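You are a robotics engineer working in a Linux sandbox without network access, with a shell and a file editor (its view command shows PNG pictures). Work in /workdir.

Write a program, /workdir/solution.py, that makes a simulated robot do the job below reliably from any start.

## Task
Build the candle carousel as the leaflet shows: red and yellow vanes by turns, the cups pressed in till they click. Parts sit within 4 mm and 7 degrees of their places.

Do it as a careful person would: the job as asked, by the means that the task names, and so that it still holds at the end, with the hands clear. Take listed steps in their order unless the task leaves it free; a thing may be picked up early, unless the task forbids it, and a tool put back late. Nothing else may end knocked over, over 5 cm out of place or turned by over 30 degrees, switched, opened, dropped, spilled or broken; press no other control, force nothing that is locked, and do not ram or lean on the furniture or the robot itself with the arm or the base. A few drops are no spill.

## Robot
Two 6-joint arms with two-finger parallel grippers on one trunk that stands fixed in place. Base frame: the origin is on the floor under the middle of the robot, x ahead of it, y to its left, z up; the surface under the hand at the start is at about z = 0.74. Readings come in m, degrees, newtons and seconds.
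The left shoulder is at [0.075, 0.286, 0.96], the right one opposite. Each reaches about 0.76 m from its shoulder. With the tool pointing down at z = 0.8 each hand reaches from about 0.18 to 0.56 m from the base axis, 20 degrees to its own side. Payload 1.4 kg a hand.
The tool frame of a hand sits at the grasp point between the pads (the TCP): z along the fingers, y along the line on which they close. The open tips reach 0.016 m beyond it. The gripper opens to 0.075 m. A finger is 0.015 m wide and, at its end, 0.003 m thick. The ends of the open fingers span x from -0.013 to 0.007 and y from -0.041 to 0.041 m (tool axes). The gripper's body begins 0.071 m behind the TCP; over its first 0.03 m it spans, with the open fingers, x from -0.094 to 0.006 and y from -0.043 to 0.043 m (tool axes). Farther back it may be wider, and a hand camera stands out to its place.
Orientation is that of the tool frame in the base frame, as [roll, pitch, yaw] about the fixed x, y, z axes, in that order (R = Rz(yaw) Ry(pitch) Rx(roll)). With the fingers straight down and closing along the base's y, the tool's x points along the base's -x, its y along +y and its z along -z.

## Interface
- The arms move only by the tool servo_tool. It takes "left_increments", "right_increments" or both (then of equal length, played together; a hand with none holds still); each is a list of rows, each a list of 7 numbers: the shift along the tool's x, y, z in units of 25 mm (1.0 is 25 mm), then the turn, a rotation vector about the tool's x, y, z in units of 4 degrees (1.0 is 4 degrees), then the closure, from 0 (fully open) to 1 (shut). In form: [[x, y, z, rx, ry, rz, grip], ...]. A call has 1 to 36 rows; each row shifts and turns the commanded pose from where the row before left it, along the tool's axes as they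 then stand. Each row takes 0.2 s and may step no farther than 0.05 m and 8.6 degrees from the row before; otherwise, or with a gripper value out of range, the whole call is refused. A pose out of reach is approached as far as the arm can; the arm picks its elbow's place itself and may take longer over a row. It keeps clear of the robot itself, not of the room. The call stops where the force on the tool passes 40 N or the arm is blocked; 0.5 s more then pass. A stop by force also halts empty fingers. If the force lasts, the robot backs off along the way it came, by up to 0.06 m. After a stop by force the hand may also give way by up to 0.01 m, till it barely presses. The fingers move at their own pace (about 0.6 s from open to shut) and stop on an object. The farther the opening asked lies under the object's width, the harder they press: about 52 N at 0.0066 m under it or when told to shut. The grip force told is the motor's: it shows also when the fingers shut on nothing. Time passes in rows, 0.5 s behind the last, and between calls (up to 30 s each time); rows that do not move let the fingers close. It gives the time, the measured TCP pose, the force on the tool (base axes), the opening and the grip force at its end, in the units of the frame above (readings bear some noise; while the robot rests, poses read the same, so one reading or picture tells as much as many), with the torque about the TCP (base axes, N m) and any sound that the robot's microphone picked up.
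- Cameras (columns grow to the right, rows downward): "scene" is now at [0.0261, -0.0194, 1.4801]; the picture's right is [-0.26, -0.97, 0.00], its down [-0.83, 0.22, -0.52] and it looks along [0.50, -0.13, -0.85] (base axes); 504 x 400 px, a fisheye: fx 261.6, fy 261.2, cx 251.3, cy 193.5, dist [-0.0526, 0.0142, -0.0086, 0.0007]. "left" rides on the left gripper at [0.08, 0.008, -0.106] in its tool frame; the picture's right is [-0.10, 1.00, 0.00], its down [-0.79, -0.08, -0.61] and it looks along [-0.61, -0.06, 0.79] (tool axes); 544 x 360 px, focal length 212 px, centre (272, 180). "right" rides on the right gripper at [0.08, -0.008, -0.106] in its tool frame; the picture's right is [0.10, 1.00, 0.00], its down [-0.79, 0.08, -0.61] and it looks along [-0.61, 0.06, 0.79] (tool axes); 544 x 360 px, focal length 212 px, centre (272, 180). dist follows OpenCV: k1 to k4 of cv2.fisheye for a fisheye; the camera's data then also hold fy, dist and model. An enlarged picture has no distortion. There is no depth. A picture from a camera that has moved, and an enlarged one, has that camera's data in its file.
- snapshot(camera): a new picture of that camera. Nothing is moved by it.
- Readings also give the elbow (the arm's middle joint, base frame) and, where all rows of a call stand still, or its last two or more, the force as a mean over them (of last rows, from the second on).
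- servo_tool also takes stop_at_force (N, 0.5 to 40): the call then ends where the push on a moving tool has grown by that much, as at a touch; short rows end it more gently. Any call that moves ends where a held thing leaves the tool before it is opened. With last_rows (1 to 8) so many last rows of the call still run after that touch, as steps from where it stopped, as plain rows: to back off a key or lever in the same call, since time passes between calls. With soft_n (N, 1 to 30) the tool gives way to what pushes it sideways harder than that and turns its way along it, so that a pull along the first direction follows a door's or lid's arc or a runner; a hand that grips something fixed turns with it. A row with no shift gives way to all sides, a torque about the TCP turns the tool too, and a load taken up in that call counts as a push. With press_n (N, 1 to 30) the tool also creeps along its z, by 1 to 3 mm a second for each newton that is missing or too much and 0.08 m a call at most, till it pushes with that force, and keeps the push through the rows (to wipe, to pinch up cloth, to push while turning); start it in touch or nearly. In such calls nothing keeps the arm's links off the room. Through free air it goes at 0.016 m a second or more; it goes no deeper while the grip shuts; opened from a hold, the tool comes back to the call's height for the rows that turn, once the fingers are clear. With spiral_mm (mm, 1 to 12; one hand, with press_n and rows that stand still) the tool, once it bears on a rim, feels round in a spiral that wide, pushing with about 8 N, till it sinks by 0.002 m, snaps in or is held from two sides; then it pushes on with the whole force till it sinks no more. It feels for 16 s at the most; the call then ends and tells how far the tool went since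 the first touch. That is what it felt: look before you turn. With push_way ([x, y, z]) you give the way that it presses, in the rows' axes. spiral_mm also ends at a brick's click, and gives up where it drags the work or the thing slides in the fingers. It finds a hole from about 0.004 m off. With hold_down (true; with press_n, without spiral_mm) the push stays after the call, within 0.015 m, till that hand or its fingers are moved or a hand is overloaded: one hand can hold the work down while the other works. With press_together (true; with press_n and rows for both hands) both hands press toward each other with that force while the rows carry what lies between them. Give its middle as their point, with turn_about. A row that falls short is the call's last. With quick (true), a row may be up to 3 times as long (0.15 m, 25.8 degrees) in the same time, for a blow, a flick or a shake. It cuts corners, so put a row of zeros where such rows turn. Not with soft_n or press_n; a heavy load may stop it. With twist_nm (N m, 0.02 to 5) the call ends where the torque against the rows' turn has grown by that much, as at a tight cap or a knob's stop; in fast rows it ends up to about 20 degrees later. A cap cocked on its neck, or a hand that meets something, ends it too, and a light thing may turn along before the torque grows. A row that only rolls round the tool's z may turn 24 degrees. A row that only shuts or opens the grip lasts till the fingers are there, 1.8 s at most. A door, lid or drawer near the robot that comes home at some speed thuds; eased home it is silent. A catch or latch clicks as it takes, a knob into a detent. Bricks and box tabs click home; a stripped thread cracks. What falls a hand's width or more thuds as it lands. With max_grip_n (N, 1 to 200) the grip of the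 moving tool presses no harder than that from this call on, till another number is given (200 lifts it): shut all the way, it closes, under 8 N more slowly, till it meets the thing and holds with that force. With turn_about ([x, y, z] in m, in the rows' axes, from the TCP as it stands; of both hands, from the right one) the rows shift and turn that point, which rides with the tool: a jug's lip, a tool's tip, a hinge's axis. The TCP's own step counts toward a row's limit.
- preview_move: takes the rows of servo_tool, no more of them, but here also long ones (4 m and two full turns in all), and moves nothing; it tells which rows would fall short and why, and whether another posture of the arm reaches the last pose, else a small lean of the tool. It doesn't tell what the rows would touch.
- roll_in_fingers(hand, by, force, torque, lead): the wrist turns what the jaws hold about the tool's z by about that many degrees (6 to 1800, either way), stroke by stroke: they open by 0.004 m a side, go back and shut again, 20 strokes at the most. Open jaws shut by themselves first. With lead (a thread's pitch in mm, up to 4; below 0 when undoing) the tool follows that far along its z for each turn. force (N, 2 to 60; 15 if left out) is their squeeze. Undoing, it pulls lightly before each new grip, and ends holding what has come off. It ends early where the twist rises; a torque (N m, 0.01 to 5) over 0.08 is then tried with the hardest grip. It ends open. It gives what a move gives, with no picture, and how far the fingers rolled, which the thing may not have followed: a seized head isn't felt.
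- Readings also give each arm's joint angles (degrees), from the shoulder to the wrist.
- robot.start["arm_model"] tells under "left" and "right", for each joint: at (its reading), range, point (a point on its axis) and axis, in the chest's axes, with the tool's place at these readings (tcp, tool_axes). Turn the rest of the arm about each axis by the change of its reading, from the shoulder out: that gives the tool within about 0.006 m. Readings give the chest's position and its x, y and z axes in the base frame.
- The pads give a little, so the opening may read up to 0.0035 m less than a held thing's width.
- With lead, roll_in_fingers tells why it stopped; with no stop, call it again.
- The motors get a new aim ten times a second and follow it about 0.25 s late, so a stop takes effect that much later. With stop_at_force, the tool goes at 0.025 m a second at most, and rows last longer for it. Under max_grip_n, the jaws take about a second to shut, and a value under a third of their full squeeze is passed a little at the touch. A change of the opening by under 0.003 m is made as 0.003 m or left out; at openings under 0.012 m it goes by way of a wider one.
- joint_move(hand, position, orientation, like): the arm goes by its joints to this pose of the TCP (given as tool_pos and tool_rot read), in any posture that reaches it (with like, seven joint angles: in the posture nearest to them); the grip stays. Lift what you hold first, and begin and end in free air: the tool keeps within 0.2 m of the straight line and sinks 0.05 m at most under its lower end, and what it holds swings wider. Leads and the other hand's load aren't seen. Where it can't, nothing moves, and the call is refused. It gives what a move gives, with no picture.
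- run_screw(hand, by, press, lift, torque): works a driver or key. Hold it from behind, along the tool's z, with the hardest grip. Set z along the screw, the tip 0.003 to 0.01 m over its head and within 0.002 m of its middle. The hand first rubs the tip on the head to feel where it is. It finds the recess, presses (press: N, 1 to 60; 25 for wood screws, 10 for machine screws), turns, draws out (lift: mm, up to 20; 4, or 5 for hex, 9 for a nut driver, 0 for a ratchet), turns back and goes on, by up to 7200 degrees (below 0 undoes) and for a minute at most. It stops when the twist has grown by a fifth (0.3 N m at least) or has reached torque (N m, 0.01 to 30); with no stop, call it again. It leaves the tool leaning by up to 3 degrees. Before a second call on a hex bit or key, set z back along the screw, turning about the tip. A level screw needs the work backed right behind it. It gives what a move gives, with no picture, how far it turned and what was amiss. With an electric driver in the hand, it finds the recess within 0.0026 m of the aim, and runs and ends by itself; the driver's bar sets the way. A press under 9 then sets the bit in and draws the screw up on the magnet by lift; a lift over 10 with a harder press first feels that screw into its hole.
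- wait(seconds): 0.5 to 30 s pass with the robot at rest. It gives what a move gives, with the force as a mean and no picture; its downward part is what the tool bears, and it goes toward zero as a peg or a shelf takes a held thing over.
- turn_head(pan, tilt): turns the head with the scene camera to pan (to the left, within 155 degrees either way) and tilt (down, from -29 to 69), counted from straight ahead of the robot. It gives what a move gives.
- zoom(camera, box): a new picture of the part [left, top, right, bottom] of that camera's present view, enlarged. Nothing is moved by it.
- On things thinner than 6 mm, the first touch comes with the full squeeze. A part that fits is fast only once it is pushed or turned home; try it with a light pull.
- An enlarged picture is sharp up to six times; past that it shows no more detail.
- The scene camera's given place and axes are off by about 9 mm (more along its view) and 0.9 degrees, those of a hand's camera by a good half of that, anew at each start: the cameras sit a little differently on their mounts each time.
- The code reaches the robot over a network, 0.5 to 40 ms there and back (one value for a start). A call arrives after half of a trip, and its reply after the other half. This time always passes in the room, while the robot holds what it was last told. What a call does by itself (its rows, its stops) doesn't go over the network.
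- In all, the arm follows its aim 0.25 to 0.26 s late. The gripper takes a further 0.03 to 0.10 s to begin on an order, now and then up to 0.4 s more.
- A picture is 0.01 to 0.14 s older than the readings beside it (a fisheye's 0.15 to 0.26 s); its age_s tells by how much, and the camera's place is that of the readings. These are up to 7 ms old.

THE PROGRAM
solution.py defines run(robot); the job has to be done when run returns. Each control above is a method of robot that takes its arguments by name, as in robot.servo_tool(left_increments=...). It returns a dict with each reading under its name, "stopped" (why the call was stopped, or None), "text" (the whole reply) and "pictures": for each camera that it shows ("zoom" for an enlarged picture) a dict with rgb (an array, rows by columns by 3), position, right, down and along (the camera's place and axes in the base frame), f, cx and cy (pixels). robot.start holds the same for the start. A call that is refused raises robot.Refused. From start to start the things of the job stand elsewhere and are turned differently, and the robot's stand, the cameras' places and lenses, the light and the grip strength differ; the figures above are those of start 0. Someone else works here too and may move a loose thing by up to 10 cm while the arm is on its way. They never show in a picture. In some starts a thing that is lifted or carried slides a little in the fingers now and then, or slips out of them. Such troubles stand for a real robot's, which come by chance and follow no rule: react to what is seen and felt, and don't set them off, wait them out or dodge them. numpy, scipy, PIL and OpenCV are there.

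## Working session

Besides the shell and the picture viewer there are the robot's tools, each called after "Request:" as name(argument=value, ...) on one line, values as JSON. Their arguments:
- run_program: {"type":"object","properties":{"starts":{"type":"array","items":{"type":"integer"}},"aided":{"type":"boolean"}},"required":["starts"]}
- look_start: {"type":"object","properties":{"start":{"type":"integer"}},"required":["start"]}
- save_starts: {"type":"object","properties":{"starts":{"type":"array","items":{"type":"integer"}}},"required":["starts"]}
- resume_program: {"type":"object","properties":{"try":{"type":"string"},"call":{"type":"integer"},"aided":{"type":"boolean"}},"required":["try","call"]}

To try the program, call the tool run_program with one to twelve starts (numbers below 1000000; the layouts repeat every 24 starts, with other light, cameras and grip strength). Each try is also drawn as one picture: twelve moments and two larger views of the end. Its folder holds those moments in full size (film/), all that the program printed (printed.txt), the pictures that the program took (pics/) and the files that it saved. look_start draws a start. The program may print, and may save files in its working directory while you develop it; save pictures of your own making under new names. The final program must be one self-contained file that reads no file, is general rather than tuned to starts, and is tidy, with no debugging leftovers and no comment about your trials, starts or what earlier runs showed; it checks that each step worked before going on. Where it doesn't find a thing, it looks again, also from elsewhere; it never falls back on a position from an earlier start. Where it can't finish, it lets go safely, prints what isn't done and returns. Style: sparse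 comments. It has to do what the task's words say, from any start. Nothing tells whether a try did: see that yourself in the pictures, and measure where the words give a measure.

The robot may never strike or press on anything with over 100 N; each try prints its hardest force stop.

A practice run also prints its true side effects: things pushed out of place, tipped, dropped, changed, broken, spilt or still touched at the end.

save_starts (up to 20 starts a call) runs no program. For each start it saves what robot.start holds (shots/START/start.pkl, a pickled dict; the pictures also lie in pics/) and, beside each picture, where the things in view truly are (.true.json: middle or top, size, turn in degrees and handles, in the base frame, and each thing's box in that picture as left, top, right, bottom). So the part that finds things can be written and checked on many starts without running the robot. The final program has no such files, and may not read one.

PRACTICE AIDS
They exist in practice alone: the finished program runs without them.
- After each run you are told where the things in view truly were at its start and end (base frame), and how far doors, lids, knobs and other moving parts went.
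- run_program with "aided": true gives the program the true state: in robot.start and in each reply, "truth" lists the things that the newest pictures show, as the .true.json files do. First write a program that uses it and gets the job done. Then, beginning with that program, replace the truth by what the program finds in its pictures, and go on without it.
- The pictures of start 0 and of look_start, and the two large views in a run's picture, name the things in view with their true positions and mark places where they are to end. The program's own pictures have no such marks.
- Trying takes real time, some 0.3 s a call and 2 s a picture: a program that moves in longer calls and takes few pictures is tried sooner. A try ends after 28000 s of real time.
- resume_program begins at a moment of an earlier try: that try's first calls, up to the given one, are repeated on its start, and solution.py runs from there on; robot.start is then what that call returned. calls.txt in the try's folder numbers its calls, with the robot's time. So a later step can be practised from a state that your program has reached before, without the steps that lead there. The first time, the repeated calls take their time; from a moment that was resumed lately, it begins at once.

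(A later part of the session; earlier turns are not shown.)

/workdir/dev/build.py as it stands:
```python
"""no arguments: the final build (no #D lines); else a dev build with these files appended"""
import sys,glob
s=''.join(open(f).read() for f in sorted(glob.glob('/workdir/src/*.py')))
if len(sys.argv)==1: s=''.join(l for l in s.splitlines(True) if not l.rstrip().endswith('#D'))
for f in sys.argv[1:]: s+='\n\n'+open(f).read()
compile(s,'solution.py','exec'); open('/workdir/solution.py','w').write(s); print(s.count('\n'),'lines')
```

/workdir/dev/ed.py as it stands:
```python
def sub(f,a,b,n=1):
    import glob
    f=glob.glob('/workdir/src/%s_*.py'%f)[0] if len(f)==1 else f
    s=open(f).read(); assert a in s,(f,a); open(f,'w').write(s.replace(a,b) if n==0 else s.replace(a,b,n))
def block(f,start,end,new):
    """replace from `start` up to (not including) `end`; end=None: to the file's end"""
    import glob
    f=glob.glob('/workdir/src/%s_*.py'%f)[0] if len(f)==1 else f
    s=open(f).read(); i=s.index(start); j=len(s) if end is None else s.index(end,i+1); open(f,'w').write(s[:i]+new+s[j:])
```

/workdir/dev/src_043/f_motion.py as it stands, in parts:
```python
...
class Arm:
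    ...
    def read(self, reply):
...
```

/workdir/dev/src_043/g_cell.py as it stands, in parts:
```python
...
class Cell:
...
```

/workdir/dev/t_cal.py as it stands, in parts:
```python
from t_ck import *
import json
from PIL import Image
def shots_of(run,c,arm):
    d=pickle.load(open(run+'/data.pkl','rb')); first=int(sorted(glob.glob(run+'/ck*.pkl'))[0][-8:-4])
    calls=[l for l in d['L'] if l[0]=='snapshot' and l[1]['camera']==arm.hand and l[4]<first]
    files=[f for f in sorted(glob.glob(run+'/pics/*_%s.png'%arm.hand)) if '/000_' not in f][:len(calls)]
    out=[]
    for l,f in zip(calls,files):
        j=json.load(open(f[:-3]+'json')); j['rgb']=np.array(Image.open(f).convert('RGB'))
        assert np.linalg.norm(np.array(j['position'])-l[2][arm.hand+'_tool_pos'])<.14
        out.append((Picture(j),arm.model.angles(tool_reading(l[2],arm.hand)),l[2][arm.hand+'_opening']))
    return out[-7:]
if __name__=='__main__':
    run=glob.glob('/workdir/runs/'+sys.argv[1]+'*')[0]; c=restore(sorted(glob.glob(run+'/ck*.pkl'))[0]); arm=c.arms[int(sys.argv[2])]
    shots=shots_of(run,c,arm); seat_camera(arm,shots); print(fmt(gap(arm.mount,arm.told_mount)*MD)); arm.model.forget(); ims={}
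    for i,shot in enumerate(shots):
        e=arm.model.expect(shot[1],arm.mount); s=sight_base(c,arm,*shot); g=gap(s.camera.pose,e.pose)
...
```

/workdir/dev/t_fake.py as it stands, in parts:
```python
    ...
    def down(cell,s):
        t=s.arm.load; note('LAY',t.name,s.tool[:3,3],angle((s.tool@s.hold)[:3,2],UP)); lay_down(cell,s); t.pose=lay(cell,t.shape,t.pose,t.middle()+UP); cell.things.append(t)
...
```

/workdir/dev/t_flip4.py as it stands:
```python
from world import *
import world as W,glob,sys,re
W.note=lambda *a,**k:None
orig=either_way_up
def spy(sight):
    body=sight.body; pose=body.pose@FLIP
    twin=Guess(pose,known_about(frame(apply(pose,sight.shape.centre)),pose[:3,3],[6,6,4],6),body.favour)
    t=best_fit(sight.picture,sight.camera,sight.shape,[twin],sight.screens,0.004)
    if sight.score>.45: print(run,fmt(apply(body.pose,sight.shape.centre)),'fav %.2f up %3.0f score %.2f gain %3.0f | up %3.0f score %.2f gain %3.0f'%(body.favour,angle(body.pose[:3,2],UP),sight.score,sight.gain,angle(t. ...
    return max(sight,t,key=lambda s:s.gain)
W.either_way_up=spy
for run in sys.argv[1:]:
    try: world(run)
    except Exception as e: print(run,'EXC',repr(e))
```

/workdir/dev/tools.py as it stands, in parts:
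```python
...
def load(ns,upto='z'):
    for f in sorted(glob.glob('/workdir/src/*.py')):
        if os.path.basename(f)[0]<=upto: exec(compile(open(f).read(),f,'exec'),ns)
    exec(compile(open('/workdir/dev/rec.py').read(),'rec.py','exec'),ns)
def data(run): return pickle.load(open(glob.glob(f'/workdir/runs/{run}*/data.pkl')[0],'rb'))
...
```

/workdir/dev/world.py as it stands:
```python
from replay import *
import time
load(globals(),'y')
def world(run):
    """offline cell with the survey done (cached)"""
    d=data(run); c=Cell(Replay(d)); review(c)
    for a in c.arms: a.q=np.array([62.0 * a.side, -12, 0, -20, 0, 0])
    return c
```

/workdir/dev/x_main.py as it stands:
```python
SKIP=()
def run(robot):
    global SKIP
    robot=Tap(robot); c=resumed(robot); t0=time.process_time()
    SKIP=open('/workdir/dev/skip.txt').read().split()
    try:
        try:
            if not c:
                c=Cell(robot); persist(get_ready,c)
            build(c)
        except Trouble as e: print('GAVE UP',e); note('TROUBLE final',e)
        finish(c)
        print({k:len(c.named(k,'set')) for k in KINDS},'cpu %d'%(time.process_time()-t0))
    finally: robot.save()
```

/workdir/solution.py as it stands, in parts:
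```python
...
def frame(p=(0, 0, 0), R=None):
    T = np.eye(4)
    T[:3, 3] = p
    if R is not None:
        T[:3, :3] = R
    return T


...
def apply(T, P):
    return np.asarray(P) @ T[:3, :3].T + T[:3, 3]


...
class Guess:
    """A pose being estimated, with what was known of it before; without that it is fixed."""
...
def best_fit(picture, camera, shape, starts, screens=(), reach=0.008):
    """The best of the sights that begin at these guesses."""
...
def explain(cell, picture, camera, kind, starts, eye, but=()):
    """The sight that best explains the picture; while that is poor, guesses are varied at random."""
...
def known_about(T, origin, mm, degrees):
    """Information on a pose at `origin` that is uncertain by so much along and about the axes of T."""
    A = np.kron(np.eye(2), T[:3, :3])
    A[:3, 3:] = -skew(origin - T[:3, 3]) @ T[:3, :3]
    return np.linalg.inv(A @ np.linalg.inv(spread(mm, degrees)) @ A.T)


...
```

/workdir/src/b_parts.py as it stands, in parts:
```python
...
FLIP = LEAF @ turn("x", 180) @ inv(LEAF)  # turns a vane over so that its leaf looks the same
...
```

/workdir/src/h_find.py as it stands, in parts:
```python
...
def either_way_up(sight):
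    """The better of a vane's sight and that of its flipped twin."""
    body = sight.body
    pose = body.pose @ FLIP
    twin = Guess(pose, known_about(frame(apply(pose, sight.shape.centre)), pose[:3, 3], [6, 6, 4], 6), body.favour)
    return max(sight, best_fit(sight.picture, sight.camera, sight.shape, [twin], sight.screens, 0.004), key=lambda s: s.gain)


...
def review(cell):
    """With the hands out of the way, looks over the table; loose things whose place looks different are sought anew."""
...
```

```bash
cd /workdir/dev; python3 - <<'E'
s=open('t_flip4.py').read()
s=s[:s.index('for run in sys.argv')]+'''import json
D=data('042_start48'); STATE=[l[2] for l in D['L'] if l[0]=='turn_head'][0]
class R:
    def __init__(s,run):
        s.start=D['start']; fs=sorted((f for f in glob.glob('/workdir/runs/%s/pics/*.png'%run) if not os.path.basename(f).startswith('000')),key=lambda f:int(os.path.basename(f).split('_')[0]))
        s.full=fs[0]; s.z=list(itertools.takewhile(lambda f:'zoom' in f,fs[1:]))
    def pic(s,f): d=json.load(open(f[:-4]+'.json')); d['rgb']=cv2.imread(f)[...,::-1].copy(); return d
    def servo_tool(s,**k): return STATE
    def turn_head(s,**k): return STATE
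    def snapshot(s,**k): return {'pictures':{'scene':s.pic(s.full)}}
    def zoom(s,**k): return {'pictures':{'zoom':s.pic(s.z.pop(0) if len(s.z)>1 else s.z[0])}}
Cell.park=lambda s,a: setattr(a,'q',a.rest)
for run in sys.argv[1:]:
    try: c=Cell(R(run)); review(c)
    except Exception as e: print(run,'EXC',repr(e))
'''
open('t_flip4.py','w').write(s)
E
R=$(ls ../runs | grep -E '^04[234]' ); A=$(echo "$R" | awk 'NR%2'); B=$(echo "$R" | awk 'NR%2==0'); (timeout 400 python3 t_flip4.py $A > /tmp/f1.txt 2>&1 &  timeout 400 python3 t_flip4.py $B > /tmp/f2.txt 2>&1; wait); echo; cat /tmp/f1.txt /tmp/f2.txt | sort | cut -c1-150
```

```text
042_start48 [0.56 0.43 0.75] fav 0.04 up  43 score 0.82 gain 258 | up 137 score 0.57 gain 139 
042_start48 [0.57 -0.20 0.76] fav 0.00 up  81 score 0.85 gain 278 | up  99 score 0.57 gain 127 
042_start48 [0.62 -0.30 0.75] fav 0.00 up  43 score 0.84 gain 277 | up 137 score 0.54 gain 100 
042_start49 [0.55 0.39 0.75] fav 0.00 up  11 score 0.82 gain 275 | up 170 score 0.48 gain  74 
042_start51 [0.50 0.57 0.76] fav 0.00 up  43 score 0.74 gain 180 | up 137 score 0.50 gain  70 
042_start51 [0.64 -0.38 0.75] fav 0.00 up  43 score 0.88 gain 276 | up 137 score 0.54 gain  89 
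042_start52 [0.49 -0.43 0.75] fav 0.04 up  42 score 0.86 gain 262 | up 137 score 0.67 gain 160 
042_start52 [0.50 0.55 0.75] fav 0.04 up  42 score 0.81 gain 230 | up 138 score 0.65 gain 143 
042_start54 [0.54 0.48 0.75] fav 0.00 up  42 score 0.89 gain 274 | up 138 score 0.87 gain 256 
042_start54 [0.71 -0.32 0.75] fav 0.04 up  42 score 0.86 gain 285 | up 139 score 0.86 gain 267 
042_start54 [0.77 -0.16 0.75] fav 0.00 up  43 score 0.86 gain 269 | up 137 score 0.52 gain  82 
042_start55 [0.71 -0.27 0.75] fav 0.00 up  42 score 0.93 gain 325 | up 138 score 0.53 gain 101 
042_start57 [0.54 0.48 0.75] fav 0.04 up  53 score 0.76 gain 226 | up 127 score 0.52 gain  96 
042_start57 [0.68 -0.39 0.76] fav 0.04 up  33 score 0.83 gain 250 | up 148 score 0.74 gain 220 
042_start59 [0.70 -0.33 0.75] fav 0.04 up  43 score 0.84 gain 297 | up 137 score 0.56 gain 146 
042_start61 [0.59 0.47 0.75] fav 0.04 up  43 score 0.86 gain 276 | up 136 score 0.85 gain 264 
042_start61 [0.61 -0.41 0.76] fav 0.04 up  31 score 0.83 gain 241 | up 150 score 0.70 gain 195 
042_start63 [0.54 0.48 0.75] fav 0.04 up  43 score 0.90 gain 287 | up 138 score 0.89 gain 293 FLIP
042_start63 [0.63 -0.37 0.75] fav 0.04 up  43 score 0.92 gain 303 | up 137 score 0.90 gain 296 
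042_start91 [0.58 0.46 0.75] fav 0.04 up  42 score 0.82 gain 250 | up 140 score 0.79 gain 220 
042_start91 [0.81 -0.33 0.75] fav 0.04 up  43 score 0.93 gain 286 | up 137 score 0.86 gain 264 
043_start115 [0.60 0.44 0.75] fav 0.04 up  41 score 0.82 gain 251 | up 140 score 0.79 gain 220 
043_start115 [0.81 -0.36 0.75] fav 0.04 up  44 score 0.92 gain 279 | up 137 score 0.86 gain 258 
043_start74 [0.55 0.51 0.75] fav 0.00 up  78 score 0.77 gain 185 | up 103 score 0.53 gain  82 
043_start74 [0.72 -0.08 0.75] fav 0.04 up  43 score 0.84 gain 298 | up 137 score 0.53 gain 112 
043_start74 [0.73 -0.31 0.75] fav 0.04 up  42 score 0.85 gain 265 | up 138 score 0.69 gain 170 
043_start77 [0.61 0.46 0.77] fav 0.00 up 151 score 0.66 gain 155 | up  27 score 0.81 gain 221 FLIP
043_start77 [0.68 -0.32 0.75] fav 0.00 up  43 score 0.87 gain 278 | up 137 score 0.51 gain  80 
043_start77 [0.69 0.00 0.75] fav 0.00 up  53 score 0.82 gain 274 | up 127 score 0.52 gain  93 
043_start80 [0.54 0.47 0.75] fav 0.04 up  43 score 0.83 gain 255 | up 137 score 0.63 gain 146 
043_start80 [0.70 -0.15 0.75] fav 0.00 up  43 score 0.91 gain 328 | up 137 score 0.54 gain 112 
043_start80 [0.72 -0.26 0.75] fav 0.00 up  43 score 0.85 gain 270 | up 137 score 0.50 gain  72 
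043_start80 [0.75 -0.41 0.75] fav 0.00 up  52 score 0.88 gain 233 | up 130 score 0.80 gain 201 
043_start82 [0.57 0.41 0.75] fav 0.00 up  11 score 0.77 gain 198 | up 169 score 0.54 gain  83 
043_start82 [0.65 -0.47 0.75] fav 0.04 up  53 score 0.90 gain 265 | up 130 score 0.70 gain 185 
043_start82 [0.71 -0.22 0.75] fav 0.00 up  53 score 0.88 gain 283 | up 127 score 0.52 gain  81 
043_start84 [0.56 0.51 0.75] fav 0.04 up  43 score 0.81 gain 228 | up 138 score 0.63 gain 133 
043_start84 [0.75 -0.33 0.75] fav 0.04 up  42 score 0.81 gain 254 | up 137 score 0.64 gain 154 
043_start86 [0.53 0.50 0.75] fav 0.04 up  43 score 0.89 gain 287 | up 137 score 0.86 gain 281 
043_start86 [0.73 -0.07 0.75] fav 0.04 up  43 score 0.84 gain 289 | up 138 score 0.59 gain 141 
043_start88 [0.48 0.55 0.75] fav 0.04 up  44 score 0.81 gain 228 | up 136 score 0.52 gain  97 
043_start88 [0.75 -0.09 0.75] fav 0.04 up  42 score 0.87 gain 307 | up 137 score 0.88 gain 303 
043_start90 [0.56 0.44 0.75] fav 0.04 up  42 score 0.82 gain 253 | up 138 score 0.63 gain 143 
043_start90 [0.58 -0.46 0.75] fav 0.04 up  44 score 0.84 gain 256 | up 137 score 0.56 gain 122 
043_start90 [0.75 -0.14 0.75] fav 0.00 up  43 score 0.85 gain 283 | up 138 score 0.52 gain  88 
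043_start92 [0.63 -0.40 0.75] fav 0.04 up  42 score 0.91 gain 298 | up 139 score 0.83 gain 268 
043_start93 [0.63 0.45 0.75] fav 0.04 up  52 score 0.83 gain 260 | up 131 score 0.70 gain 188 
043_start94 [0.51 0.52 0.75] fav 0.04 up  43 score 0.86 gain 268 | up 137 score 0.51 gain  95 
043_start94 [0.69 -0.26 0.75] fav 0.04 up  54 score 0.79 gain 259 | up 126 score 0.48 gain  82 
043_start94 [0.76 -0.35 0.75] fav 0.00 up  42 score 0.81 gain 226 | up 138 score 0.54 gain  86 
044_start29 [0.62 0.45 0.77] fav 0.00 up 151 score 0.68 gain 160 | up  28 score 0.82 gain 225 FLIP
044_start29 [0.67 -0.33 0.75] fav 0.00 up  43 score 0.86 gain 270 | up 137 score 0.51 gain  78 
044_start29 [0.69 -0.01 0.75] fav 0.04 up  53 score 0.91 gain 353 | up 127 score 0.53 gain 114 
044_start77 [0.61 0.47 0.77] fav 0.00 up 151 score 0.66 gain 156 | up  27 score 0.81 gain 222 FLIP
044_start77 [0.68 -0.32 0.75] fav 0.00 up  43 score 0.87 gain 278 | up 137 score 0.51 gain  82 
044_start77 [0.69 0.00 0.75] fav 0.00 up  53 score 0.92 gain 336 | up 127 score 0.53 gain  95 
```

```bash
cd /workdir/dev; cat > e_tmp.py <<'E'
from ed import *
block('h','def either_way_up(','def explain(','''def either_way_up(sight):
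    """The better of a vane's sight and that of its flipped twin; in doubt its peg points down."""
    pose = sight.body.pose @ FLIP
    known = known_about(frame(apply(pose, sight.shape.centre)), pose[:3, 3], [6, 6, 4], 6)
    twin = Guess(pose, known, sight.body.favour + 0.04 * np.sign(pose[2, 2]))
    return max(sight, best_fit(sight.picture, sight.camera, sight.shape, [twin], sight.screens, 0.004), key=lambda s: s.gain)


''')
E
python3 e_tmp.py; cd ..; grep -n "def known_about" src/*.py; python3 dev/build.py; python3 dev/t_lint.py; awk 'length>128' solution.py | head; cd dev; (timeout 200 python3 t_flip3.py 044_start77 042_start51 > /tmp/f1.txt 2>&1 &  timeout 200 python3 t_flip3.py 042_start61 042_start63 > /tmp/f2.txt 2>&1; wait); cat /tmp/f1.txt /tmp/f2.txt | cut -c1-170
```

```text
src/i_look.py:99:def known_about(T, origin, mm, degrees):
2913 lines
unused top: ['run']
unused methods: []
unused attrs: set()
unread attrs never stored: ['AXES', 'CELL', 'CORNER', 'FRICTION', 'LEVEL', 'SQUARE', 'STIFFNESS', 'SWEEP', 'SWIVEL_PLAY']
undefined top k
undefined top x
undefined top y
undefined top degrees
undefined top a
long lines []
[]
    return min(plan.pictures, key=lambda p: np.linalg.norm(p.project(apply(inv(cell.head.pose @ p.turned), point)) - p.size / 2))
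    stations = [(0, BACK), (0, 0.4 * BACK), *((a, 0) for a in np.linspace(0, degrees, 6)), (degrees, 0.4 * BACK), (degrees, BACK)]
        rocks = [turn((np.cos(a), np.sin(a), 0.6 * np.cos(2 * a)), rock) for a in np.radians(np.arange(0, 720, 40))] + [np.eye(4)]
044_start77 767 ['red vane'] [0.7] -> [0.82] 0 180 [0.87 0.83]
044_start77 772 ['red vane'] [0.7] -> [0.76] 0 180 [0.74 0.82]
044_start77 786 ['red vane'] [0.5] -> [0.74] 0 180 [0.71 0.81]
044_start77 794 ['hub', 'red vane'] [0.7 0.4] -> [0.66 0.68] 0 180 [0.57 0.78 0.77 0.68]
044_start77 798 ['hub', 'red vane'] [0.7 0.4] -> [0.68 0.65] 0 180 [0.62 0.76 0.76 0.64]
044_start77 810 ['hub', 'red vane'] [0.7 0.4] -> [0.65 0.67] 0 180 [0.45 0.73 0.72 0.68]
044_start77 1129 ['yellow vane'] [0.6] -> [0.65] 0 0 [0.71 0.64]
044_start77 k0756_closer.pkl 0.81 150.7584670875593 -> 28.633331929831122
/workdir/runs/044_start77 81
042_start51 725 ['red vane'] [0.5] -> [0.72] 5 0 [0.65 0.81]
/workdir/runs/042_start51 72
042_start61 883 ['yellow vane'] [0.7] -> [0.81] 0 0 [0.85 0.82]
/workdir/runs/042_start61 67
/workdir/runs/042_start63 68
```

```bash
cd /workdir; cp -r src dev/src_045; python3 dev/build.py dev/rec.py dev/x_main.py
```

```text
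3051 lines
```

Request:
run_program(starts=[101,95,96,97,99,100,102,103,105,107,109,111])

```text
start 101: the program ran to its end; ended at 2016 s after 1202 calls; force stops 0; side effects: none; picture: runs/045_start101/film.png
truly, at the start (base frame, m): carousel base middle [0.476, 0.101, 0.789], turned -100.0 degrees; carousel turntable middle [0.373, -0.263, 0.836], turned 179.0 degrees; peg pumpkin middle [0.43, -0.123, 0.765], turned -108.0 degrees; slim candle middle [0.504, 0.469, 0.787], turned -104.0 degrees; peg pumpkin middle [0.766, -0.205, 0.765], turned 143.0 degrees; slim candle middle [0.486, 0.396, 0.787], turned -104.0 degrees; peg pumpkin middle [0.466, -0.364, 0.765], turned 92.0 degrees; slim candle middle [0.468, 0.323, 0.787], turned -104.0 degrees; fan hub middle [0.352, -0.397, 0.764], turned 42.0 degrees; red leaf vane middle [0.624, 0.471, 0.757], turned -56.0 degrees; yellow leaf vane middle [0.572, 0.298, 0.767], turned -13.0 degrees; red leaf vane middle [0.59, 0.371, 0.767], turned -13.0 degrees; yellow leaf vane middle [0.697, 0.005, 0.748], turned 47.0 degrees; red leaf vane middle [0.619, -0.2, 0.766], turned 0.0 degrees; yellow leaf vane middle [0.681, -0.319, 0.747], turned 24.0 degrees; candle cup middle [0.4, 0.582, 0.757], turned 120.0 degrees
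truly, at the end (base frame, m): carousel base middle [0.571, 0.124, 0.789], turned -98.0 degrees; carousel turntable middle [0.571, 0.124, 0.862], turned 74.0 degrees; peg pumpkin middle [0.601, 0.152, 0.793], turned 96.0 degrees; slim candle middle [0.476, 0.139, 0.808], turned -117.0 degrees; peg pumpkin middle [0.581, 0.084, 0.793], turned -173.0 degrees; slim candle middle [0.631, 0.2, 0.808], turned -89.0 degrees; peg pumpkin middle [0.532, 0.135, 0.793], turned 91.0 degrees; slim candle middle [0.606, 0.035, 0.808], turned -69.0 degrees; fan hub middle [0.571, 0.124, 0.965], turned 79.0 degrees; red leaf vane middle [0.627, 0.075, 0.963], turned -41.0 degrees; yellow leaf vane middle [0.515, 0.173, 0.963], turned 139.0 degrees; red leaf vane middle [0.501, 0.1, 0.963], turned -161.0 degrees; yellow leaf vane middle [0.557, 0.051, 0.963], turned -101.0 degrees; red leaf vane middle [0.585, 0.197, 0.963], turned 79.0 degrees; yellow leaf vane middle [0.641, 0.148, 0.963], turned 19.0 degrees; candle cup middle [0.476, 0.139, 0.766], turned -20.0 degrees
{'turntable': 1, 'pumpkin': 3, 'cup': 3, 'candle': 3, 'hub': 1, 'red vane': 3, 'yellow vane': 3} cpu 346

start 95: the program ran to its end; ended at 1626 s after 1016 calls; force stops 0; side effects: none; picture: runs/045_start95/film.png
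truly, at the start (base frame, m): carousel base middle [0.485, 0.042, 0.789], turned -113.0 degrees; carousel turntable middle [0.32, -0.293, 0.836], turned 85.0 degrees; peg pumpkin middle [0.427, -0.14, 0.754], turned -51.0 degrees; slim candle middle [0.402, 0.405, 0.787], turned -90.0 degrees; peg pumpkin middle [0.745, -0.22, 0.765], turned 172.0 degrees; slim candle middle [0.402, 0.33, 0.787], turned -90.0 degrees; peg pumpkin middle [0.344, -0.441, 0.765], turned -124.0 degrees; slim candle middle [0.402, 0.255, 0.787], turned -90.0 degrees; fan hub middle [0.366, -0.171, 0.764], turned 17.0 degrees; red leaf vane middle [0.456, 0.534, 0.747], turned 54.0 degrees; yellow leaf vane middle [0.508, 0.255, 0.767], turned 0.0 degrees; red leaf vane middle [0.508, 0.33, 0.767], turned 0.0 degrees; yellow leaf vane middle [0.582, -0.19, 0.766], turned -1.0 degrees; red leaf vane middle [0.581, -0.265, 0.766], turned -1.0 degrees; yellow leaf vane middle [0.577, -0.374, 0.748], turned 87.0 degrees; candle cup middle [0.349, 0.498, 0.757], turned -165.0 degrees
truly, at the end (base frame, m): carousel base middle [0.485, 0.042, 0.789], turned -113.0 degrees; carousel turntable middle [0.485, 0.042, 0.862], turned 105.0 degrees; peg pumpkin middle [0.495, 0.081, 0.793], turned 87.0 degrees; slim candle middle [0.562, 0.099, 0.808], turned -83.0 degrees; peg pumpkin middle [0.514, 0.013, 0.793], turned -141.0 degrees; slim candle middle [0.496, -0.054, 0.808], turned -154.0 degrees; peg pumpkin middle [0.445, 0.031, 0.793], turned 23.0 degrees; slim candle middle [0.396, 0.08, 0.808], turned 147.0 degrees; fan hub middle [0.485, 0.042, 0.965], turned -35.0 degrees; red leaf vane middle [0.491, 0.115, 0.963], turned 85.0 degrees; yellow leaf vane middle [0.552, 0.073,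 0.963], turned 25.0 degrees; red leaf vane middle [0.546, -0.001, 0.963], turned -35.0 degrees; yellow leaf vane middle [0.48, -0.032, 0.963], turned -95.0 degrees; red leaf vane middle [0.418, 0.01, 0.963], turned -155.0 degrees; yellow leaf vane middle [0.424, 0.084, 0.963], turned 145.0 degrees; candle cup middle [0.397, 0.08, 0.766], turned 131.0 degrees
{'turntable': 1, 'pumpkin': 3, 'cup': 3, 'candle': 3, 'hub': 1, 'red vane': 3, 'yellow vane': 3} cpu 260

start 96: the program ran to its end; ended at 1422 s after 914 calls; force stops 0; side effects: none; picture: runs/045_start96/film.png
truly, at the start (base frame, m): carousel base middle [0.453, 0.001, 0.789], turned -74.0 degrees; carousel turntable middle [0.32, -0.41, 0.836], turned 138.0 degrees; peg pumpkin middle [0.412, -0.248, 0.765], turned -86.0 degrees; slim candle middle [0.402, 0.355, 0.787], turned -90.0 degrees; peg pumpkin middle [0.326, -0.275, 0.765], turned -177.0 degrees; slim candle middle [0.402, 0.28, 0.787], turned -90.0 degrees; peg pumpkin middle [0.308, -0.197, 0.765], turned 26.0 degrees; slim candle middle [0.402, 0.205, 0.787], turned -90.0 degrees; fan hub middle [0.548, -0.479, 0.764], turned -73.0 degrees; red leaf vane middle [0.57, 0.422, 0.747], turned -168.0 degrees; yellow leaf vane middle [0.508, 0.205, 0.767], turned 0.0 degrees; red leaf vane middle [0.508, 0.28, 0.767], turned 0.0 degrees; yellow leaf vane middle [0.58, -0.21, 0.757], turned 179.0 degrees; red leaf vane middle [0.623, -0.311, 0.747], turned 23.0 degrees; yellow leaf vane middle [0.569, -0.375, 0.766], turned 0.0 degrees; candle cup middle [0.309, 0.453, 0.757], turned -99.0 degrees
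truly, at the end (base frame, m): carousel base middle [0.453, 0.001, 0.789], turned -74.0 degrees; carousel turntable middle [0.453, 0.001, 0.862], turned -151.0 degrees; peg pumpkin middle [0.473, -0.034, 0.793], turned -7.0 degrees; slim candle middle [0.361, -0.026, 0.808], turned -124.0 degrees; peg pumpkin middle [0.412, 0.002, 0.793], turned -121.0 degrees; slim candle middle [0.522, -0.065, 0.808], turned -14.0 degrees; peg pumpkin middle [0.473, 0.037, 0.793], turned 6.0 degrees; slim candle middle [0.475, 0.095, 0.808], turned 156.0 degrees; fan hub middle [0.453, 0.001, 0.965], turned 26.0 degrees; red leaf vane middle [0.392, 0.043, 0.963], turned 146.0 degrees; yellow leaf vane middle [0.514, -0.04, 0.963], turned -34.0 degrees; red leaf vane middle [0.447, -0.072, 0.963], turned -94.0 degrees; yellow leaf vane middle [0.387, -0.031, 0.963], turned -154.0 degrees; red leaf vane middle [0.52, 0.033, 0.963], turned 26.0 degrees; yellow leaf vane middle [0.458, 0.075, 0.963], turned 86.0 degrees; candle cup middle [0.475, 0.095, 0.766], turned 105.0 degrees
{'turntable': 1, 'pumpkin': 3, 'cup': 3, 'candle': 3, 'hub': 1, 'red vane': 3, 'yellow vane': 3} cpu 203

start 97: the program ran to its end; ended at 1621 s after 1024 calls; force stops 0; side effects: none; picture: runs/045_start97/film.png
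truly, at the start (base frame, m): carousel base middle [0.485, -0.026, 0.789], turned -101.0 degrees; carousel turntable middle [0.312, -0.461, 0.836], turned 31.0 degrees; peg pumpkin middle [0.326, -0.304, 0.765], turned 83.0 degrees; slim candle middle [0.431, 0.341, 0.787], turned -88.0 degrees; peg pumpkin middle [0.291, -0.213, 0.765], turned 126.0 degrees; slim candle middle [0.433, 0.266, 0.787], turned -88.0 degrees; peg pumpkin middle [0.357, -0.218, 0.765], turned 12.0 degrees; slim candle middle [0.436, 0.191, 0.787], turned -88.0 degrees; fan hub middle [0.453, -0.501, 0.764], turned 160.0 degrees; red leaf vane middle [0.551, 0.382, 0.751], turned -39.0 degrees; yellow leaf vane middle [0.542, 0.195, 0.767], turned 2.0 degrees; red leaf vane middle [0.54, 0.27, 0.767], turned 2.0 degrees; yellow leaf vane middle [0.616, -0.262, 0.766], turned -17.0 degrees; red leaf vane middle [0.594, -0.334, 0.766], turned -17.0 degrees; yellow leaf vane middle [0.573, -0.406, 0.766], turned -17.0 degrees; candle cup middle [0.27, 0.423, 0.757], turned 172.0 degrees
truly, at the end (base frame, m): carousel base middle [0.485, -0.026, 0.789], turned -101.0 degrees; carousel turntable middle [0.485, -0.026, 0.862], turned 141.0 degrees; peg pumpkin middle [0.47, 0.012, 0.793], turned -65.0 degrees; slim candle middle [0.549, 0.046, 0.808], turned -76.0 degrees; peg pumpkin middle [0.526, -0.032, 0.793], turned -87.0 degrees; slim candle middle [0.391, -0.008, 0.808], turned -127.0 degrees; peg pumpkin middle [0.46, -0.058, 0.793], turned -30.0 degrees; slim candle middle [0.516, -0.117, 0.808], turned -103.0 degrees; fan hub middle [0.485, -0.026, 0.965], turned 8.0 degrees; red leaf vane middle [0.513, 0.042, 0.963], turned 68.0 degrees; yellow leaf vane middle [0.457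, -0.095, 0.963], turned -112.0 degrees; red leaf vane middle [0.53, -0.085, 0.963], turned -52.0 degrees; yellow leaf vane middle [0.44, 0.033, 0.963], turned 128.0 degrees; red leaf vane middle [0.412, -0.036, 0.963], turned -172.0 degrees; yellow leaf vane middle [0.558, -0.016, 0.963], turned 8.0 degrees; candle cup middle [0.548, 0.046, 0.766], turned 6.0 degrees
the pumpkin isn't where it was
{'turntable': 1, 'pumpkin': 3, 'cup': 3, 'candle': 3, 'hub': 1, 'red vane': 3, 'yellow vane': 3} cpu 244

start 99: the program ran to its end; ended at 1762 s after 1068 calls; force stops 0; side effects: none; picture: runs/045_start99/film.png
truly, at the start (base frame, m): carousel base middle [0.482, 0.086, 0.789], turned -59.0 degrees; carousel turntable middle [0.374, -0.323, 0.836], turned 85.0 degrees; peg pumpkin middle [0.718, -0.291, 0.765], turned 107.0 degrees; slim candle middle [0.452, 0.455, 0.787], turned -90.0 degrees; peg pumpkin middle [0.506, -0.361, 0.765], turned 105.0 degrees; slim candle middle [0.452, 0.38, 0.787], turned -90.0 degrees; peg pumpkin middle [0.397, -0.183, 0.765], turned -175.0 degrees; slim candle middle [0.452, 0.305, 0.787], turned -90.0 degrees; fan hub middle [0.319, -0.137, 0.764], turned 47.0 degrees; red leaf vane middle [0.505, 0.574, 0.747], turned 161.0 degrees; yellow leaf vane middle [0.558, 0.305, 0.767], turned 0.0 degrees; red leaf vane middle [0.558, 0.38, 0.767], turned 0.0 degrees; yellow leaf vane middle [0.619, -0.125, 0.766], turned 0.0 degrees; red leaf vane middle [0.619, -0.2, 0.766], turned 0.0 degrees; yellow leaf vane middle [0.638, -0.381, 0.747], turned 12.0 degrees; candle cup middle [0.328, 0.498, 0.757], turned -178.0 degrees
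truly, at the end (base frame, m): carousel base middle [0.482, 0.086, 0.789], turned -59.0 degrees; carousel turntable middle [0.483, 0.086, 0.862], turned 39.0 degrees; peg pumpkin middle [0.468, 0.048, 0.793], turned 117.0 degrees; slim candle middle [0.4, 0.037, 0.808], turned -141.0 degrees; peg pumpkin middle [0.457, 0.118, 0.793], turned 61.0 degrees; slim candle middle [0.481, 0.182, 0.808], turned -99.0 degrees; peg pumpkin middle [0.523, 0.092, 0.793], turned -14.0 degrees; slim candle middle [0.567, 0.04, 0.808], turned -9.0 degrees; fan hub middle [0.483, 0.086, 0.965], turned -5.0 degrees; red leaf vane middle [0.525, 0.147, 0.963], turned 55.0 degrees; yellow leaf vane middle [0.556, 0.079, 0.963], turned -5.0 degrees; red leaf vane middle [0.514, 0.019, 0.963], turned -65.0 degrees; yellow leaf vane middle [0.44, 0.025, 0.963], turned -125.0 degrees; red leaf vane middle [0.409, 0.092, 0.963], turned 175.0 degrees; yellow leaf vane middle [0.451, 0.153, 0.963], turned 115.0 degrees; candle cup middle [0.481, 0.182, 0.766], turned 31.0 degrees
the cup isn't where it was
{'turntable': 1, 'pumpkin': 3, 'cup': 3, 'candle': 3, 'hub': 1, 'red vane': 3, 'yellow vane': 3} cpu 311

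start 100: the program ran to its end; ended at 1820 s after 1106 calls; force stops 0; side effects: none; picture: runs/045_start100/film.png
truly, at the start (base frame, m): carousel base middle [0.464, 0.084, 0.789], turned -84.0 degrees; carousel turntable middle [0.375, -0.392, 0.836], turned -102.0 degrees; peg pumpkin middle [0.29, -0.199, 0.765], turned 138.0 degrees; slim candle middle [0.438, 0.442, 0.787], turned -88.0 degrees; peg pumpkin middle [0.679, -0.341, 0.765], turned 66.0 degrees; slim candle middle [0.44, 0.367, 0.787], turned -88.0 degrees; peg pumpkin middle [0.469, -0.259, 0.775], turned -97.0 degrees; slim candle middle [0.443, 0.292, 0.787], turned -88.0 degrees; fan hub middle [0.362, -0.124, 0.764], turned -160.0 degrees; red leaf vane middle [0.497, 0.545, 0.747], turned 24.0 degrees; yellow leaf vane middle [0.549, 0.295, 0.767], turned 2.0 degrees; red leaf vane middle [0.546, 0.37, 0.767], turned 2.0 degrees; yellow leaf vane middle [0.599, -0.123, 0.766], turned -7.0 degrees; red leaf vane middle [0.59, -0.198, 0.766], turned -7.0 degrees; yellow leaf vane middle [0.49, -0.432, 0.747], turned -64.0 degrees; candle cup middle [0.288, 0.564, 0.757], turned 83.0 degrees
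truly, at the end (base frame, m): carousel base middle [0.464, 0.084, 0.789], turned -84.0 degrees; carousel turntable middle [0.464, 0.085, 0.862], turned -142.0 degrees; peg pumpkin middle [0.48, 0.122, 0.793], turned 101.0 degrees; slim candle middle [0.503, 0.172, 0.808], turned -65.0 degrees; peg pumpkin middle [0.424, 0.079, 0.793], turned 66.0 degrees; slim candle middle [0.369, 0.075, 0.808], turned -138.0 degrees; peg pumpkin middle [0.489, 0.052, 0.793], turned 20.0 degrees; slim candle middle [0.52, 0.007, 0.808], turned -18.0 degrees; fan hub middle [0.464, 0.084, 0.965], turned -10.0 degrees; red leaf vane middle [0.489, 0.015, 0.963], turned -70.0 degrees; yellow leaf vane middle [0.537, 0.072, 0.963], turned -10.0 degrees; red leaf vane middle [0.391, 0.097, 0.963], turned 170.0 degrees; yellow leaf vane middle [0.417, 0.028, 0.963], turned -130.0 degrees; red leaf vane middle [0.512, 0.141, 0.963], turned 50.0 degrees; yellow leaf vane middle [0.439, 0.154, 0.963], turned 110.0 degrees; candle cup middle [0.369, 0.074, 0.766], turned -64.0 degrees
the left hand was stopped (stopped in row 4 (left hand): the held thing left the tool; the commanded pose is now the measured one)
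{'turntable': 1, 'pumpkin': 3, 'cup': 3, 'candle': 3, 'hub': 1, 'red vane': 3, 'yellow vane': 3} cpu 285

start 102: the program ran to its end; ended at 1982 s after 1243 calls; force stops 0; side effects: none; picture: runs/045_start102/film.png
truly, at the start (base frame, m): carousel base middle [0.494, -0.006, 0.789], turned -77.0 degrees; carousel turntable middle [0.406, -0.489, 0.836], turned -69.0 degrees; peg pumpkin middle [0.339, -0.309, 0.765], turned 18.0 degrees; slim candle middle [0.467, 0.344, 0.787], turned -87.0 degrees; peg pumpkin middle [0.403, -0.366, 0.765], turned 145.0 degrees; slim candle middle [0.47, 0.269, 0.787], turned -87.0 degrees; peg pumpkin middle [0.429, -0.245, 0.754], turned -108.0 degrees; slim candle middle [0.473, 0.194, 0.787], turned -87.0 degrees; fan hub middle [0.365, -0.21, 0.764], turned -83.0 degrees; red leaf vane middle [0.545, 0.464, 0.747], turned -11.0 degrees; yellow leaf vane middle [0.579, 0.198, 0.767], turned 3.0 degrees; red leaf vane middle [0.576, 0.273, 0.767], turned 3.0 degrees; yellow leaf vane middle [0.772, -0.174, 0.747], turned 26.0 degrees; red leaf vane middle [0.607, -0.296, 0.766], turned -6.0 degrees; yellow leaf vane middle [0.713, -0.336, 0.747], turned -64.0 degrees; candle cup middle [0.354, 0.432, 0.757], turned 133.0 degrees
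truly, at the end (base frame, m): carousel base middle [0.494, -0.006, 0.789], turned -77.0 degrees; carousel turntable middle [0.494, -0.007, 0.862], turned 131.0 degrees; peg pumpkin middle [0.533, -0.02, 0.793], turned -160.0 degrees; slim candle middle [0.4, -0.027, 0.808], turned -127.0 degrees; peg pumpkin middle [0.486, 0.034, 0.793], turned -107.0 degrees; slim candle middle [0.559, -0.077, 0.808], turned -121.0 degrees; peg pumpkin middle [0.464, -0.034, 0.793], turned 156.0 degrees; slim candle middle [0.522, 0.085, 0.808], turned -45.0 degrees; fan hub middle [0.494, -0.007, 0.965], turned -141.0 degrees; red leaf vane middle [0.482, 0.066, 0.963], turned 99.0 degrees; yellow leaf vane middle [0.506, -0.08, 0.963], turned -81.0 degrees; red leaf vane middle [0.563, -0.033, 0.963], turned -21.0 degrees; yellow leaf vane middle [0.425, 0.02, 0.963], turned 159.0 degrees; red leaf vane middle [0.437, -0.054, 0.963], turned -141.0 degrees; yellow leaf vane middle [0.551, 0.04, 0.963], turned 39.0 degrees; candle cup middle [0.523, 0.085, 0.766], turned -31.0 degrees
the pumpkin isn't where it was
the pumpkin doesn't go into its place
{'turntable': 1, 'pumpkin': 3, 'cup': 3, 'candle': 3, 'hub': 1, 'red vane': 3, 'yellow vane': 3} cpu 313

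start 103: the program ran to its end; ended at 1925 s after 1180 calls; force stops 0; side effects: none; picture: runs/045_start103/film.png
truly, at the start (base frame, m): carousel base middle [0.514, 0.033, 0.789], turned -88.0 degrees; carousel turntable middle [0.388, -0.433, 0.836], turned 157.0 degrees; peg pumpkin middle [0.548, -0.431, 0.765], turned -2.0 degrees; slim candle middle [0.526, 0.403, 0.787], turned -116.0 degrees; peg pumpkin middle [0.687, -0.141, 0.765], turned 109.0 degrees; slim candle middle [0.494, 0.335, 0.787], turned -116.0 degrees; peg pumpkin middle [0.366, -0.246, 0.755], turned 176.0 degrees; slim candle middle [0.461, 0.268, 0.787], turned -116.0 degrees; fan hub middle [0.297, -0.195, 0.764], turned -149.0 degrees; red leaf vane middle [0.622, 0.356, 0.767], turned -26.0 degrees; yellow leaf vane middle [0.556, 0.221, 0.767], turned -26.0 degrees; red leaf vane middle [0.589, 0.288, 0.767], turned -26.0 degrees; yellow leaf vane middle [0.558, -0.136, 0.766], turned 1.0 degrees; red leaf vane middle [0.559, -0.211, 0.766], turned 1.0 degrees; yellow leaf vane middle [0.711, -0.259, 0.747], turned 69.0 degrees; candle cup middle [0.363, 0.521, 0.757], turned -174.0 degrees
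truly, at the end (base frame, m): carousel base middle [0.514, 0.033, 0.789], turned -88.0 degrees; carousel turntable middle [0.515, 0.033, 0.862], turned -91.0 degrees; peg pumpkin middle [0.556, 0.032, 0.793], turned 125.0 degrees; slim candle middle [0.559, 0.118, 0.808], turned -138.0 degrees; peg pumpkin middle [0.494, -0.001, 0.793], turned -173.0 degrees; slim candle middle [0.418, 0.03, 0.808], turned -156.0 degrees; peg pumpkin middle [0.495, 0.069, 0.793], turned -24.0 degrees; slim candle middle [0.565, -0.048, 0.808], turned -58.0 degrees; fan hub middle [0.515, 0.033, 0.965], turned -152.0 degrees; red leaf vane middle [0.577, -0.006, 0.963], turned -32.0 degrees; yellow leaf vane middle [0.512, -0.041, 0.963], turned -92.0 degrees; red leaf vane middle [0.518, 0.107, 0.963], turned 88.0 degrees; yellow leaf vane middle [0.58, 0.067, 0.963], turned 28.0 degrees; red leaf vane middle [0.449, -0.002, 0.963], turned -152.0 degrees; yellow leaf vane middle [0.452, 0.072, 0.963], turned 148.0 degrees; candle cup middle [0.565, -0.048, 0.766], turned 73.0 degrees
the left arm was stopped on its way (stopped in row 8 (left hand): the held thing left the tool; the commanded pose is now the measured one)
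the red vane sticks in its board
{'turntable': 1, 'pumpkin': 3, 'cup': 3, 'candle': 3, 'hub': 1, 'red vane': 3, 'yellow vane': 3} cpu 267

start 105: the program ran to its end; ended at 1861 s after 1091 calls; force stops 0; side effects: none; picture: runs/045_start105/film.png
truly, at the start (base frame, m): carousel base middle [0.51, -0.007, 0.789], turned -79.0 degrees; carousel turntable middle [0.385, -0.405, 0.836], turned -90.0 degrees; peg pumpkin middle [0.321, -0.104, 0.765], turned -60.0 degrees; slim candle middle [0.511, 0.339, 0.787], turned -87.0 degrees; peg pumpkin middle [0.517, -0.547, 0.765], turned 174.0 degrees; slim candle middle [0.515, 0.264, 0.787], turned -87.0 degrees; peg pumpkin middle [0.383, -0.514, 0.765], turned -100.0 degrees; slim candle middle [0.518, 0.19, 0.787], turned -87.0 degrees; fan hub middle [0.349, -0.249, 0.764], turned 47.0 degrees; red leaf vane middle [0.55, 0.473, 0.748], turned 65.0 degrees; yellow leaf vane middle [0.625, 0.195, 0.767], turned 3.0 degrees; red leaf vane middle [0.621, 0.27, 0.767], turned 3.0 degrees; yellow leaf vane middle [0.66, -0.234, 0.766], turned 5.0 degrees; red leaf vane middle [0.666, -0.309, 0.766], turned 5.0 degrees; yellow leaf vane middle [0.678, -0.39, 0.758], turned -167.0 degrees; candle cup middle [0.381, 0.321, 0.757], turned 29.0 degrees
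truly, at the end (base frame, m): carousel base middle [0.51, -0.007, 0.789], turned -79.0 degrees; carousel turntable middle [0.51, -0.007, 0.862], turned -22.0 degrees; peg pumpkin middle [0.526, 0.031, 0.793], turned -88.0 degrees; slim candle middle [0.572, -0.079, 0.808], turned -38.0 degrees; peg pumpkin middle [0.47, -0.012, 0.793], turned -135.0 degrees; slim candle middle [0.416, -0.025, 0.808], turned 152.0 degrees; peg pumpkin middle [0.536, -0.039, 0.793], turned 64.0 degrees; slim candle middle [0.542, 0.084, 0.808], turned -149.0 degrees; fan hub middle [0.511, -0.007, 0.965], turned 63.0 degrees; red leaf vane middle [0.47, 0.055, 0.963], turned 123.0 degrees; yellow leaf vane middle [0.544, 0.06, 0.963], turned 63.0 degrees; red leaf vane middle [0.585, -0.002, 0.963], turned 3.0 degrees; yellow leaf vane middle [0.552, -0.068, 0.963], turned -56.0 degrees; red leaf vane middle [0.478, -0.073, 0.963], turned -116.0 degrees; yellow leaf vane middle [0.437, -0.011, 0.963], turned -177.0 degrees; candle cup middle [0.542, 0.084, 0.766], turned 7.0 degrees
{'turntable': 1, 'pumpkin': 3, 'cup': 3, 'candle': 3, 'hub': 1, 'red vane': 3, 'yellow vane': 3} cpu 334

start 107: the program ran to its end; ended at 1744 s after 1065 calls; force stops 0; side effects: none; picture: runs/045_start107/film.png
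truly, at the start (base frame, m): carousel base middle [0.514, 0.038, 0.789], turned -64.0 degrees; carousel turntable middle [0.354, -0.458, 0.836], turned 83.0 degrees; peg pumpkin middle [0.311, -0.256, 0.765], turned -135.0 degrees; slim candle middle [0.421, 0.417, 0.787], turned -88.0 degrees; peg pumpkin middle [0.496, -0.413, 0.765], turned 177.0 degrees; slim candle middle [0.423, 0.342, 0.787], turned -88.0 degrees; peg pumpkin middle [0.376, -0.271, 0.765], turned 46.0 degrees; slim candle middle [0.426, 0.267, 0.787], turned -88.0 degrees; fan hub middle [0.377, -0.18, 0.764], turned -67.0 degrees; red leaf vane middle [0.527, 0.42, 0.767], turned 2.0 degrees; yellow leaf vane middle [0.532, 0.27, 0.767], turned 2.0 degrees; red leaf vane middle [0.53, 0.345, 0.767], turned 2.0 degrees; yellow leaf vane middle [0.569, -0.175, 0.766], turned 0.0 degrees; red leaf vane middle [0.569, -0.25, 0.766], turned 0.0 degrees; yellow leaf vane middle [0.69, -0.34, 0.747], turned 121.0 degrees; candle cup middle [0.324, 0.446, 0.756], turned -128.0 degrees
truly, at the end (base frame, m): carousel base middle [0.514, 0.038, 0.789], turned -64.0 degrees; carousel turntable middle [0.515, 0.038, 0.862], turned 52.0 degrees; slim candle middle [0.521, 0.134, 0.808], turned 157.0 degrees; peg pumpkin middle [0.483, 0.063, 0.793], turned 123.0 degrees; slim candle middle [0.594, -0.015, 0.808], turned -25.0 degrees; peg pumpkin middle [0.509, -0.003, 0.793], turned -112.0 degrees; slim candle middle [0.428, -0.005, 0.808], turned 136.0 degrees; fan hub middle [0.515, 0.038, 0.965], turned 108.0 degrees; red leaf vane middle [0.564, 0.093, 0.963], turned 48.0 degrees; yellow leaf vane middle [0.587, 0.022, 0.963], turned -12.0 degrees; red leaf vane middle [0.538, -0.033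, 0.963], turned -72.0 degrees; yellow leaf vane middle [0.465, -0.017, 0.963], turned -132.0 degrees; red leaf vane middle [0.442, 0.053, 0.963], turned 168.0 degrees; yellow leaf vane middle [0.492, 0.108, 0.963], turned 108.0 degrees; candle cup middle [0.594, -0.015, 0.766], turned 119.0 degrees; candle cup middle [0.428, -0.005, 0.766], turned -143.0 degrees
the right hand doesn't reach that far
{'turntable': 1, 'pumpkin': 3, 'cup': 3, 'candle': 3, 'hub': 1, 'red vane': 3, 'yellow vane': 3} cpu 259

start 109: the program ran to its end; ended at 1642 s after 1015 calls; force stops 0; side effects: none; picture: runs/045_start109/film.png
truly, at the start (base frame, m): carousel base middle [0.488, -0.006, 0.789], turned -105.0 degrees; carousel turntable middle [0.359, -0.365, 0.836], turned 26.0 degrees; peg pumpkin middle [0.36, -0.493, 0.765], turned -71.0 degrees; slim candle middle [0.452, 0.355, 0.787], turned -90.0 degrees; peg pumpkin middle [0.443, -0.269, 0.754], turned -165.0 degrees; slim candle middle [0.452, 0.28, 0.787], turned -90.0 degrees; peg pumpkin middle [0.528, -0.526, 0.765], turned -99.0 degrees; slim candle middle [0.452, 0.205, 0.787], turned -90.0 degrees; fan hub middle [0.369, -0.216, 0.764], turned -77.0 degrees; red leaf vane middle [0.579, 0.466, 0.747], turned -20.0 degrees; yellow leaf vane middle [0.558, 0.205, 0.767], turned 0.0 degrees; red leaf vane middle [0.558, 0.28, 0.767], turned 0.0 degrees; yellow leaf vane middle [0.608, -0.23, 0.766], turned -2.0 degrees; red leaf vane middle [0.605, -0.305, 0.766], turned -2.0 degrees; yellow leaf vane middle [0.595, -0.412, 0.758], turned 170.0 degrees; candle cup middle [0.383, 0.439, 0.757], turned 149.0 degrees
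truly, at the end (base frame, m): carousel base middle [0.488, -0.007, 0.789], turned -105.0 degrees; carousel turntable middle [0.488, -0.007, 0.862], turned 93.0 degrees; peg pumpkin middle [0.507, 0.03, 0.793], turned -62.0 degrees; slim candle middle [0.512, -0.099, 0.808], turned -58.0 degrees; peg pumpkin middle [0.511, -0.041, 0.793], turned -172.0 degrees; slim candle middle [0.396, 0.019, 0.808], turned 175.0 degrees; peg pumpkin middle [0.447, -0.009, 0.793], turned -84.0 degrees; slim candle middle [0.556, 0.061, 0.808], turned -143.0 degrees; fan hub middle [0.488, -0.007, 0.965], turned 63.0 degrees; red leaf vane middle [0.521, 0.06, 0.963], turned 63.0 degrees; yellow leaf vane middle [0.562, -0.003, 0.963], turned 3.0 degrees; red leaf vane middle [0.528, -0.069, 0.963], turned -57.0 degrees; yellow leaf vane middle [0.454, -0.072, 0.963], turned -117.0 degrees; red leaf vane middle [0.414, -0.01, 0.963], turned -177.0 degrees; yellow leaf vane middle [0.447, 0.055, 0.963], turned 123.0 degrees; candle cup middle [0.395, 0.019, 0.766], turned 87.0 degrees
{'turntable': 1, 'pumpkin': 3, 'cup': 3, 'candle': 3, 'hub': 1, 'red vane': 3, 'yellow vane': 3} cpu 249

start 111: the program ran to its end; ended at 1592 s after 993 calls; force stops 0; side effects: none; picture: runs/045_start111/film.png
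truly, at the start (base frame, m): carousel base middle [0.448, 0.07, 0.789], turned -91.0 degrees; carousel turntable middle [0.304, -0.37, 0.836], turned 119.0 degrees; peg pumpkin middle [0.499, -0.466, 0.765], turned -152.0 degrees; slim candle middle [0.357, 0.4, 0.787], turned -89.0 degrees; peg pumpkin middle [0.236, -0.112, 0.765], turned -143.0 degrees; slim candle middle [0.358, 0.326, 0.787], turned -89.0 degrees; peg pumpkin middle [0.49, -0.394, 0.765], turned 37.0 degrees; slim candle middle [0.36, 0.251, 0.787], turned -89.0 degrees; fan hub middle [0.303, -0.225, 0.764], turned -84.0 degrees; red leaf vane middle [0.539, 0.485, 0.747], turned -61.0 degrees; yellow leaf vane middle [0.467, 0.253, 0.767], turned 2.0 degrees; red leaf vane middle [0.465, 0.328, 0.767], turned 2.0 degrees; yellow leaf vane middle [0.55, -0.139, 0.766], turned -2.0 degrees; red leaf vane middle [0.547, -0.214, 0.766], turned -2.0 degrees; yellow leaf vane middle [0.618, -0.364, 0.747], turned -122.0 degrees; candle cup middle [0.263, 0.499, 0.757], turned -144.0 degrees
truly, at the end (base frame, m): carousel base middle [0.448, 0.07, 0.789], turned -91.0 degrees; carousel turntable middle [0.448, 0.069, 0.862], turned -133.0 degrees; peg pumpkin middle [0.478, 0.041, 0.793], turned 11.0 degrees; slim candle middle [0.352, 0.071, 0.808], turned -140.0 degrees; peg pumpkin middle [0.458, 0.109, 0.793], turned -159.0 degrees; slim candle middle [0.495, -0.014, 0.808], turned -17.0 degrees; peg pumpkin middle [0.409, 0.057, 0.793], turned 119.0 degrees; slim candle middle [0.497, 0.153, 0.808], turned -151.0 degrees; fan hub middle [0.448, 0.069, 0.965], turned -2.0 degrees; red leaf vane middle [0.374, 0.071, 0.963], turned 178.0 degrees; yellow leaf vane middle [0.522, 0.066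, 0.963], turned -2.0 degrees; red leaf vane middle [0.483, 0.004, 0.963], turned -62.0 degrees; yellow leaf vane middle [0.409, 0.006, 0.963], turned -122.0 degrees; red leaf vane middle [0.488, 0.132, 0.963], turned 58.0 degrees; yellow leaf vane middle [0.414, 0.134, 0.963], turned 118.0 degrees; candle cup middle [0.497, 0.152, 0.766], turned 51.0 degrees
the pumpkin isn't where it was
{'turntable': 1, 'pumpkin': 3, 'cup': 3, 'candle': 3, 'hub': 1, 'red vane': 3, 'yellow vane': 3} cpu 226
```

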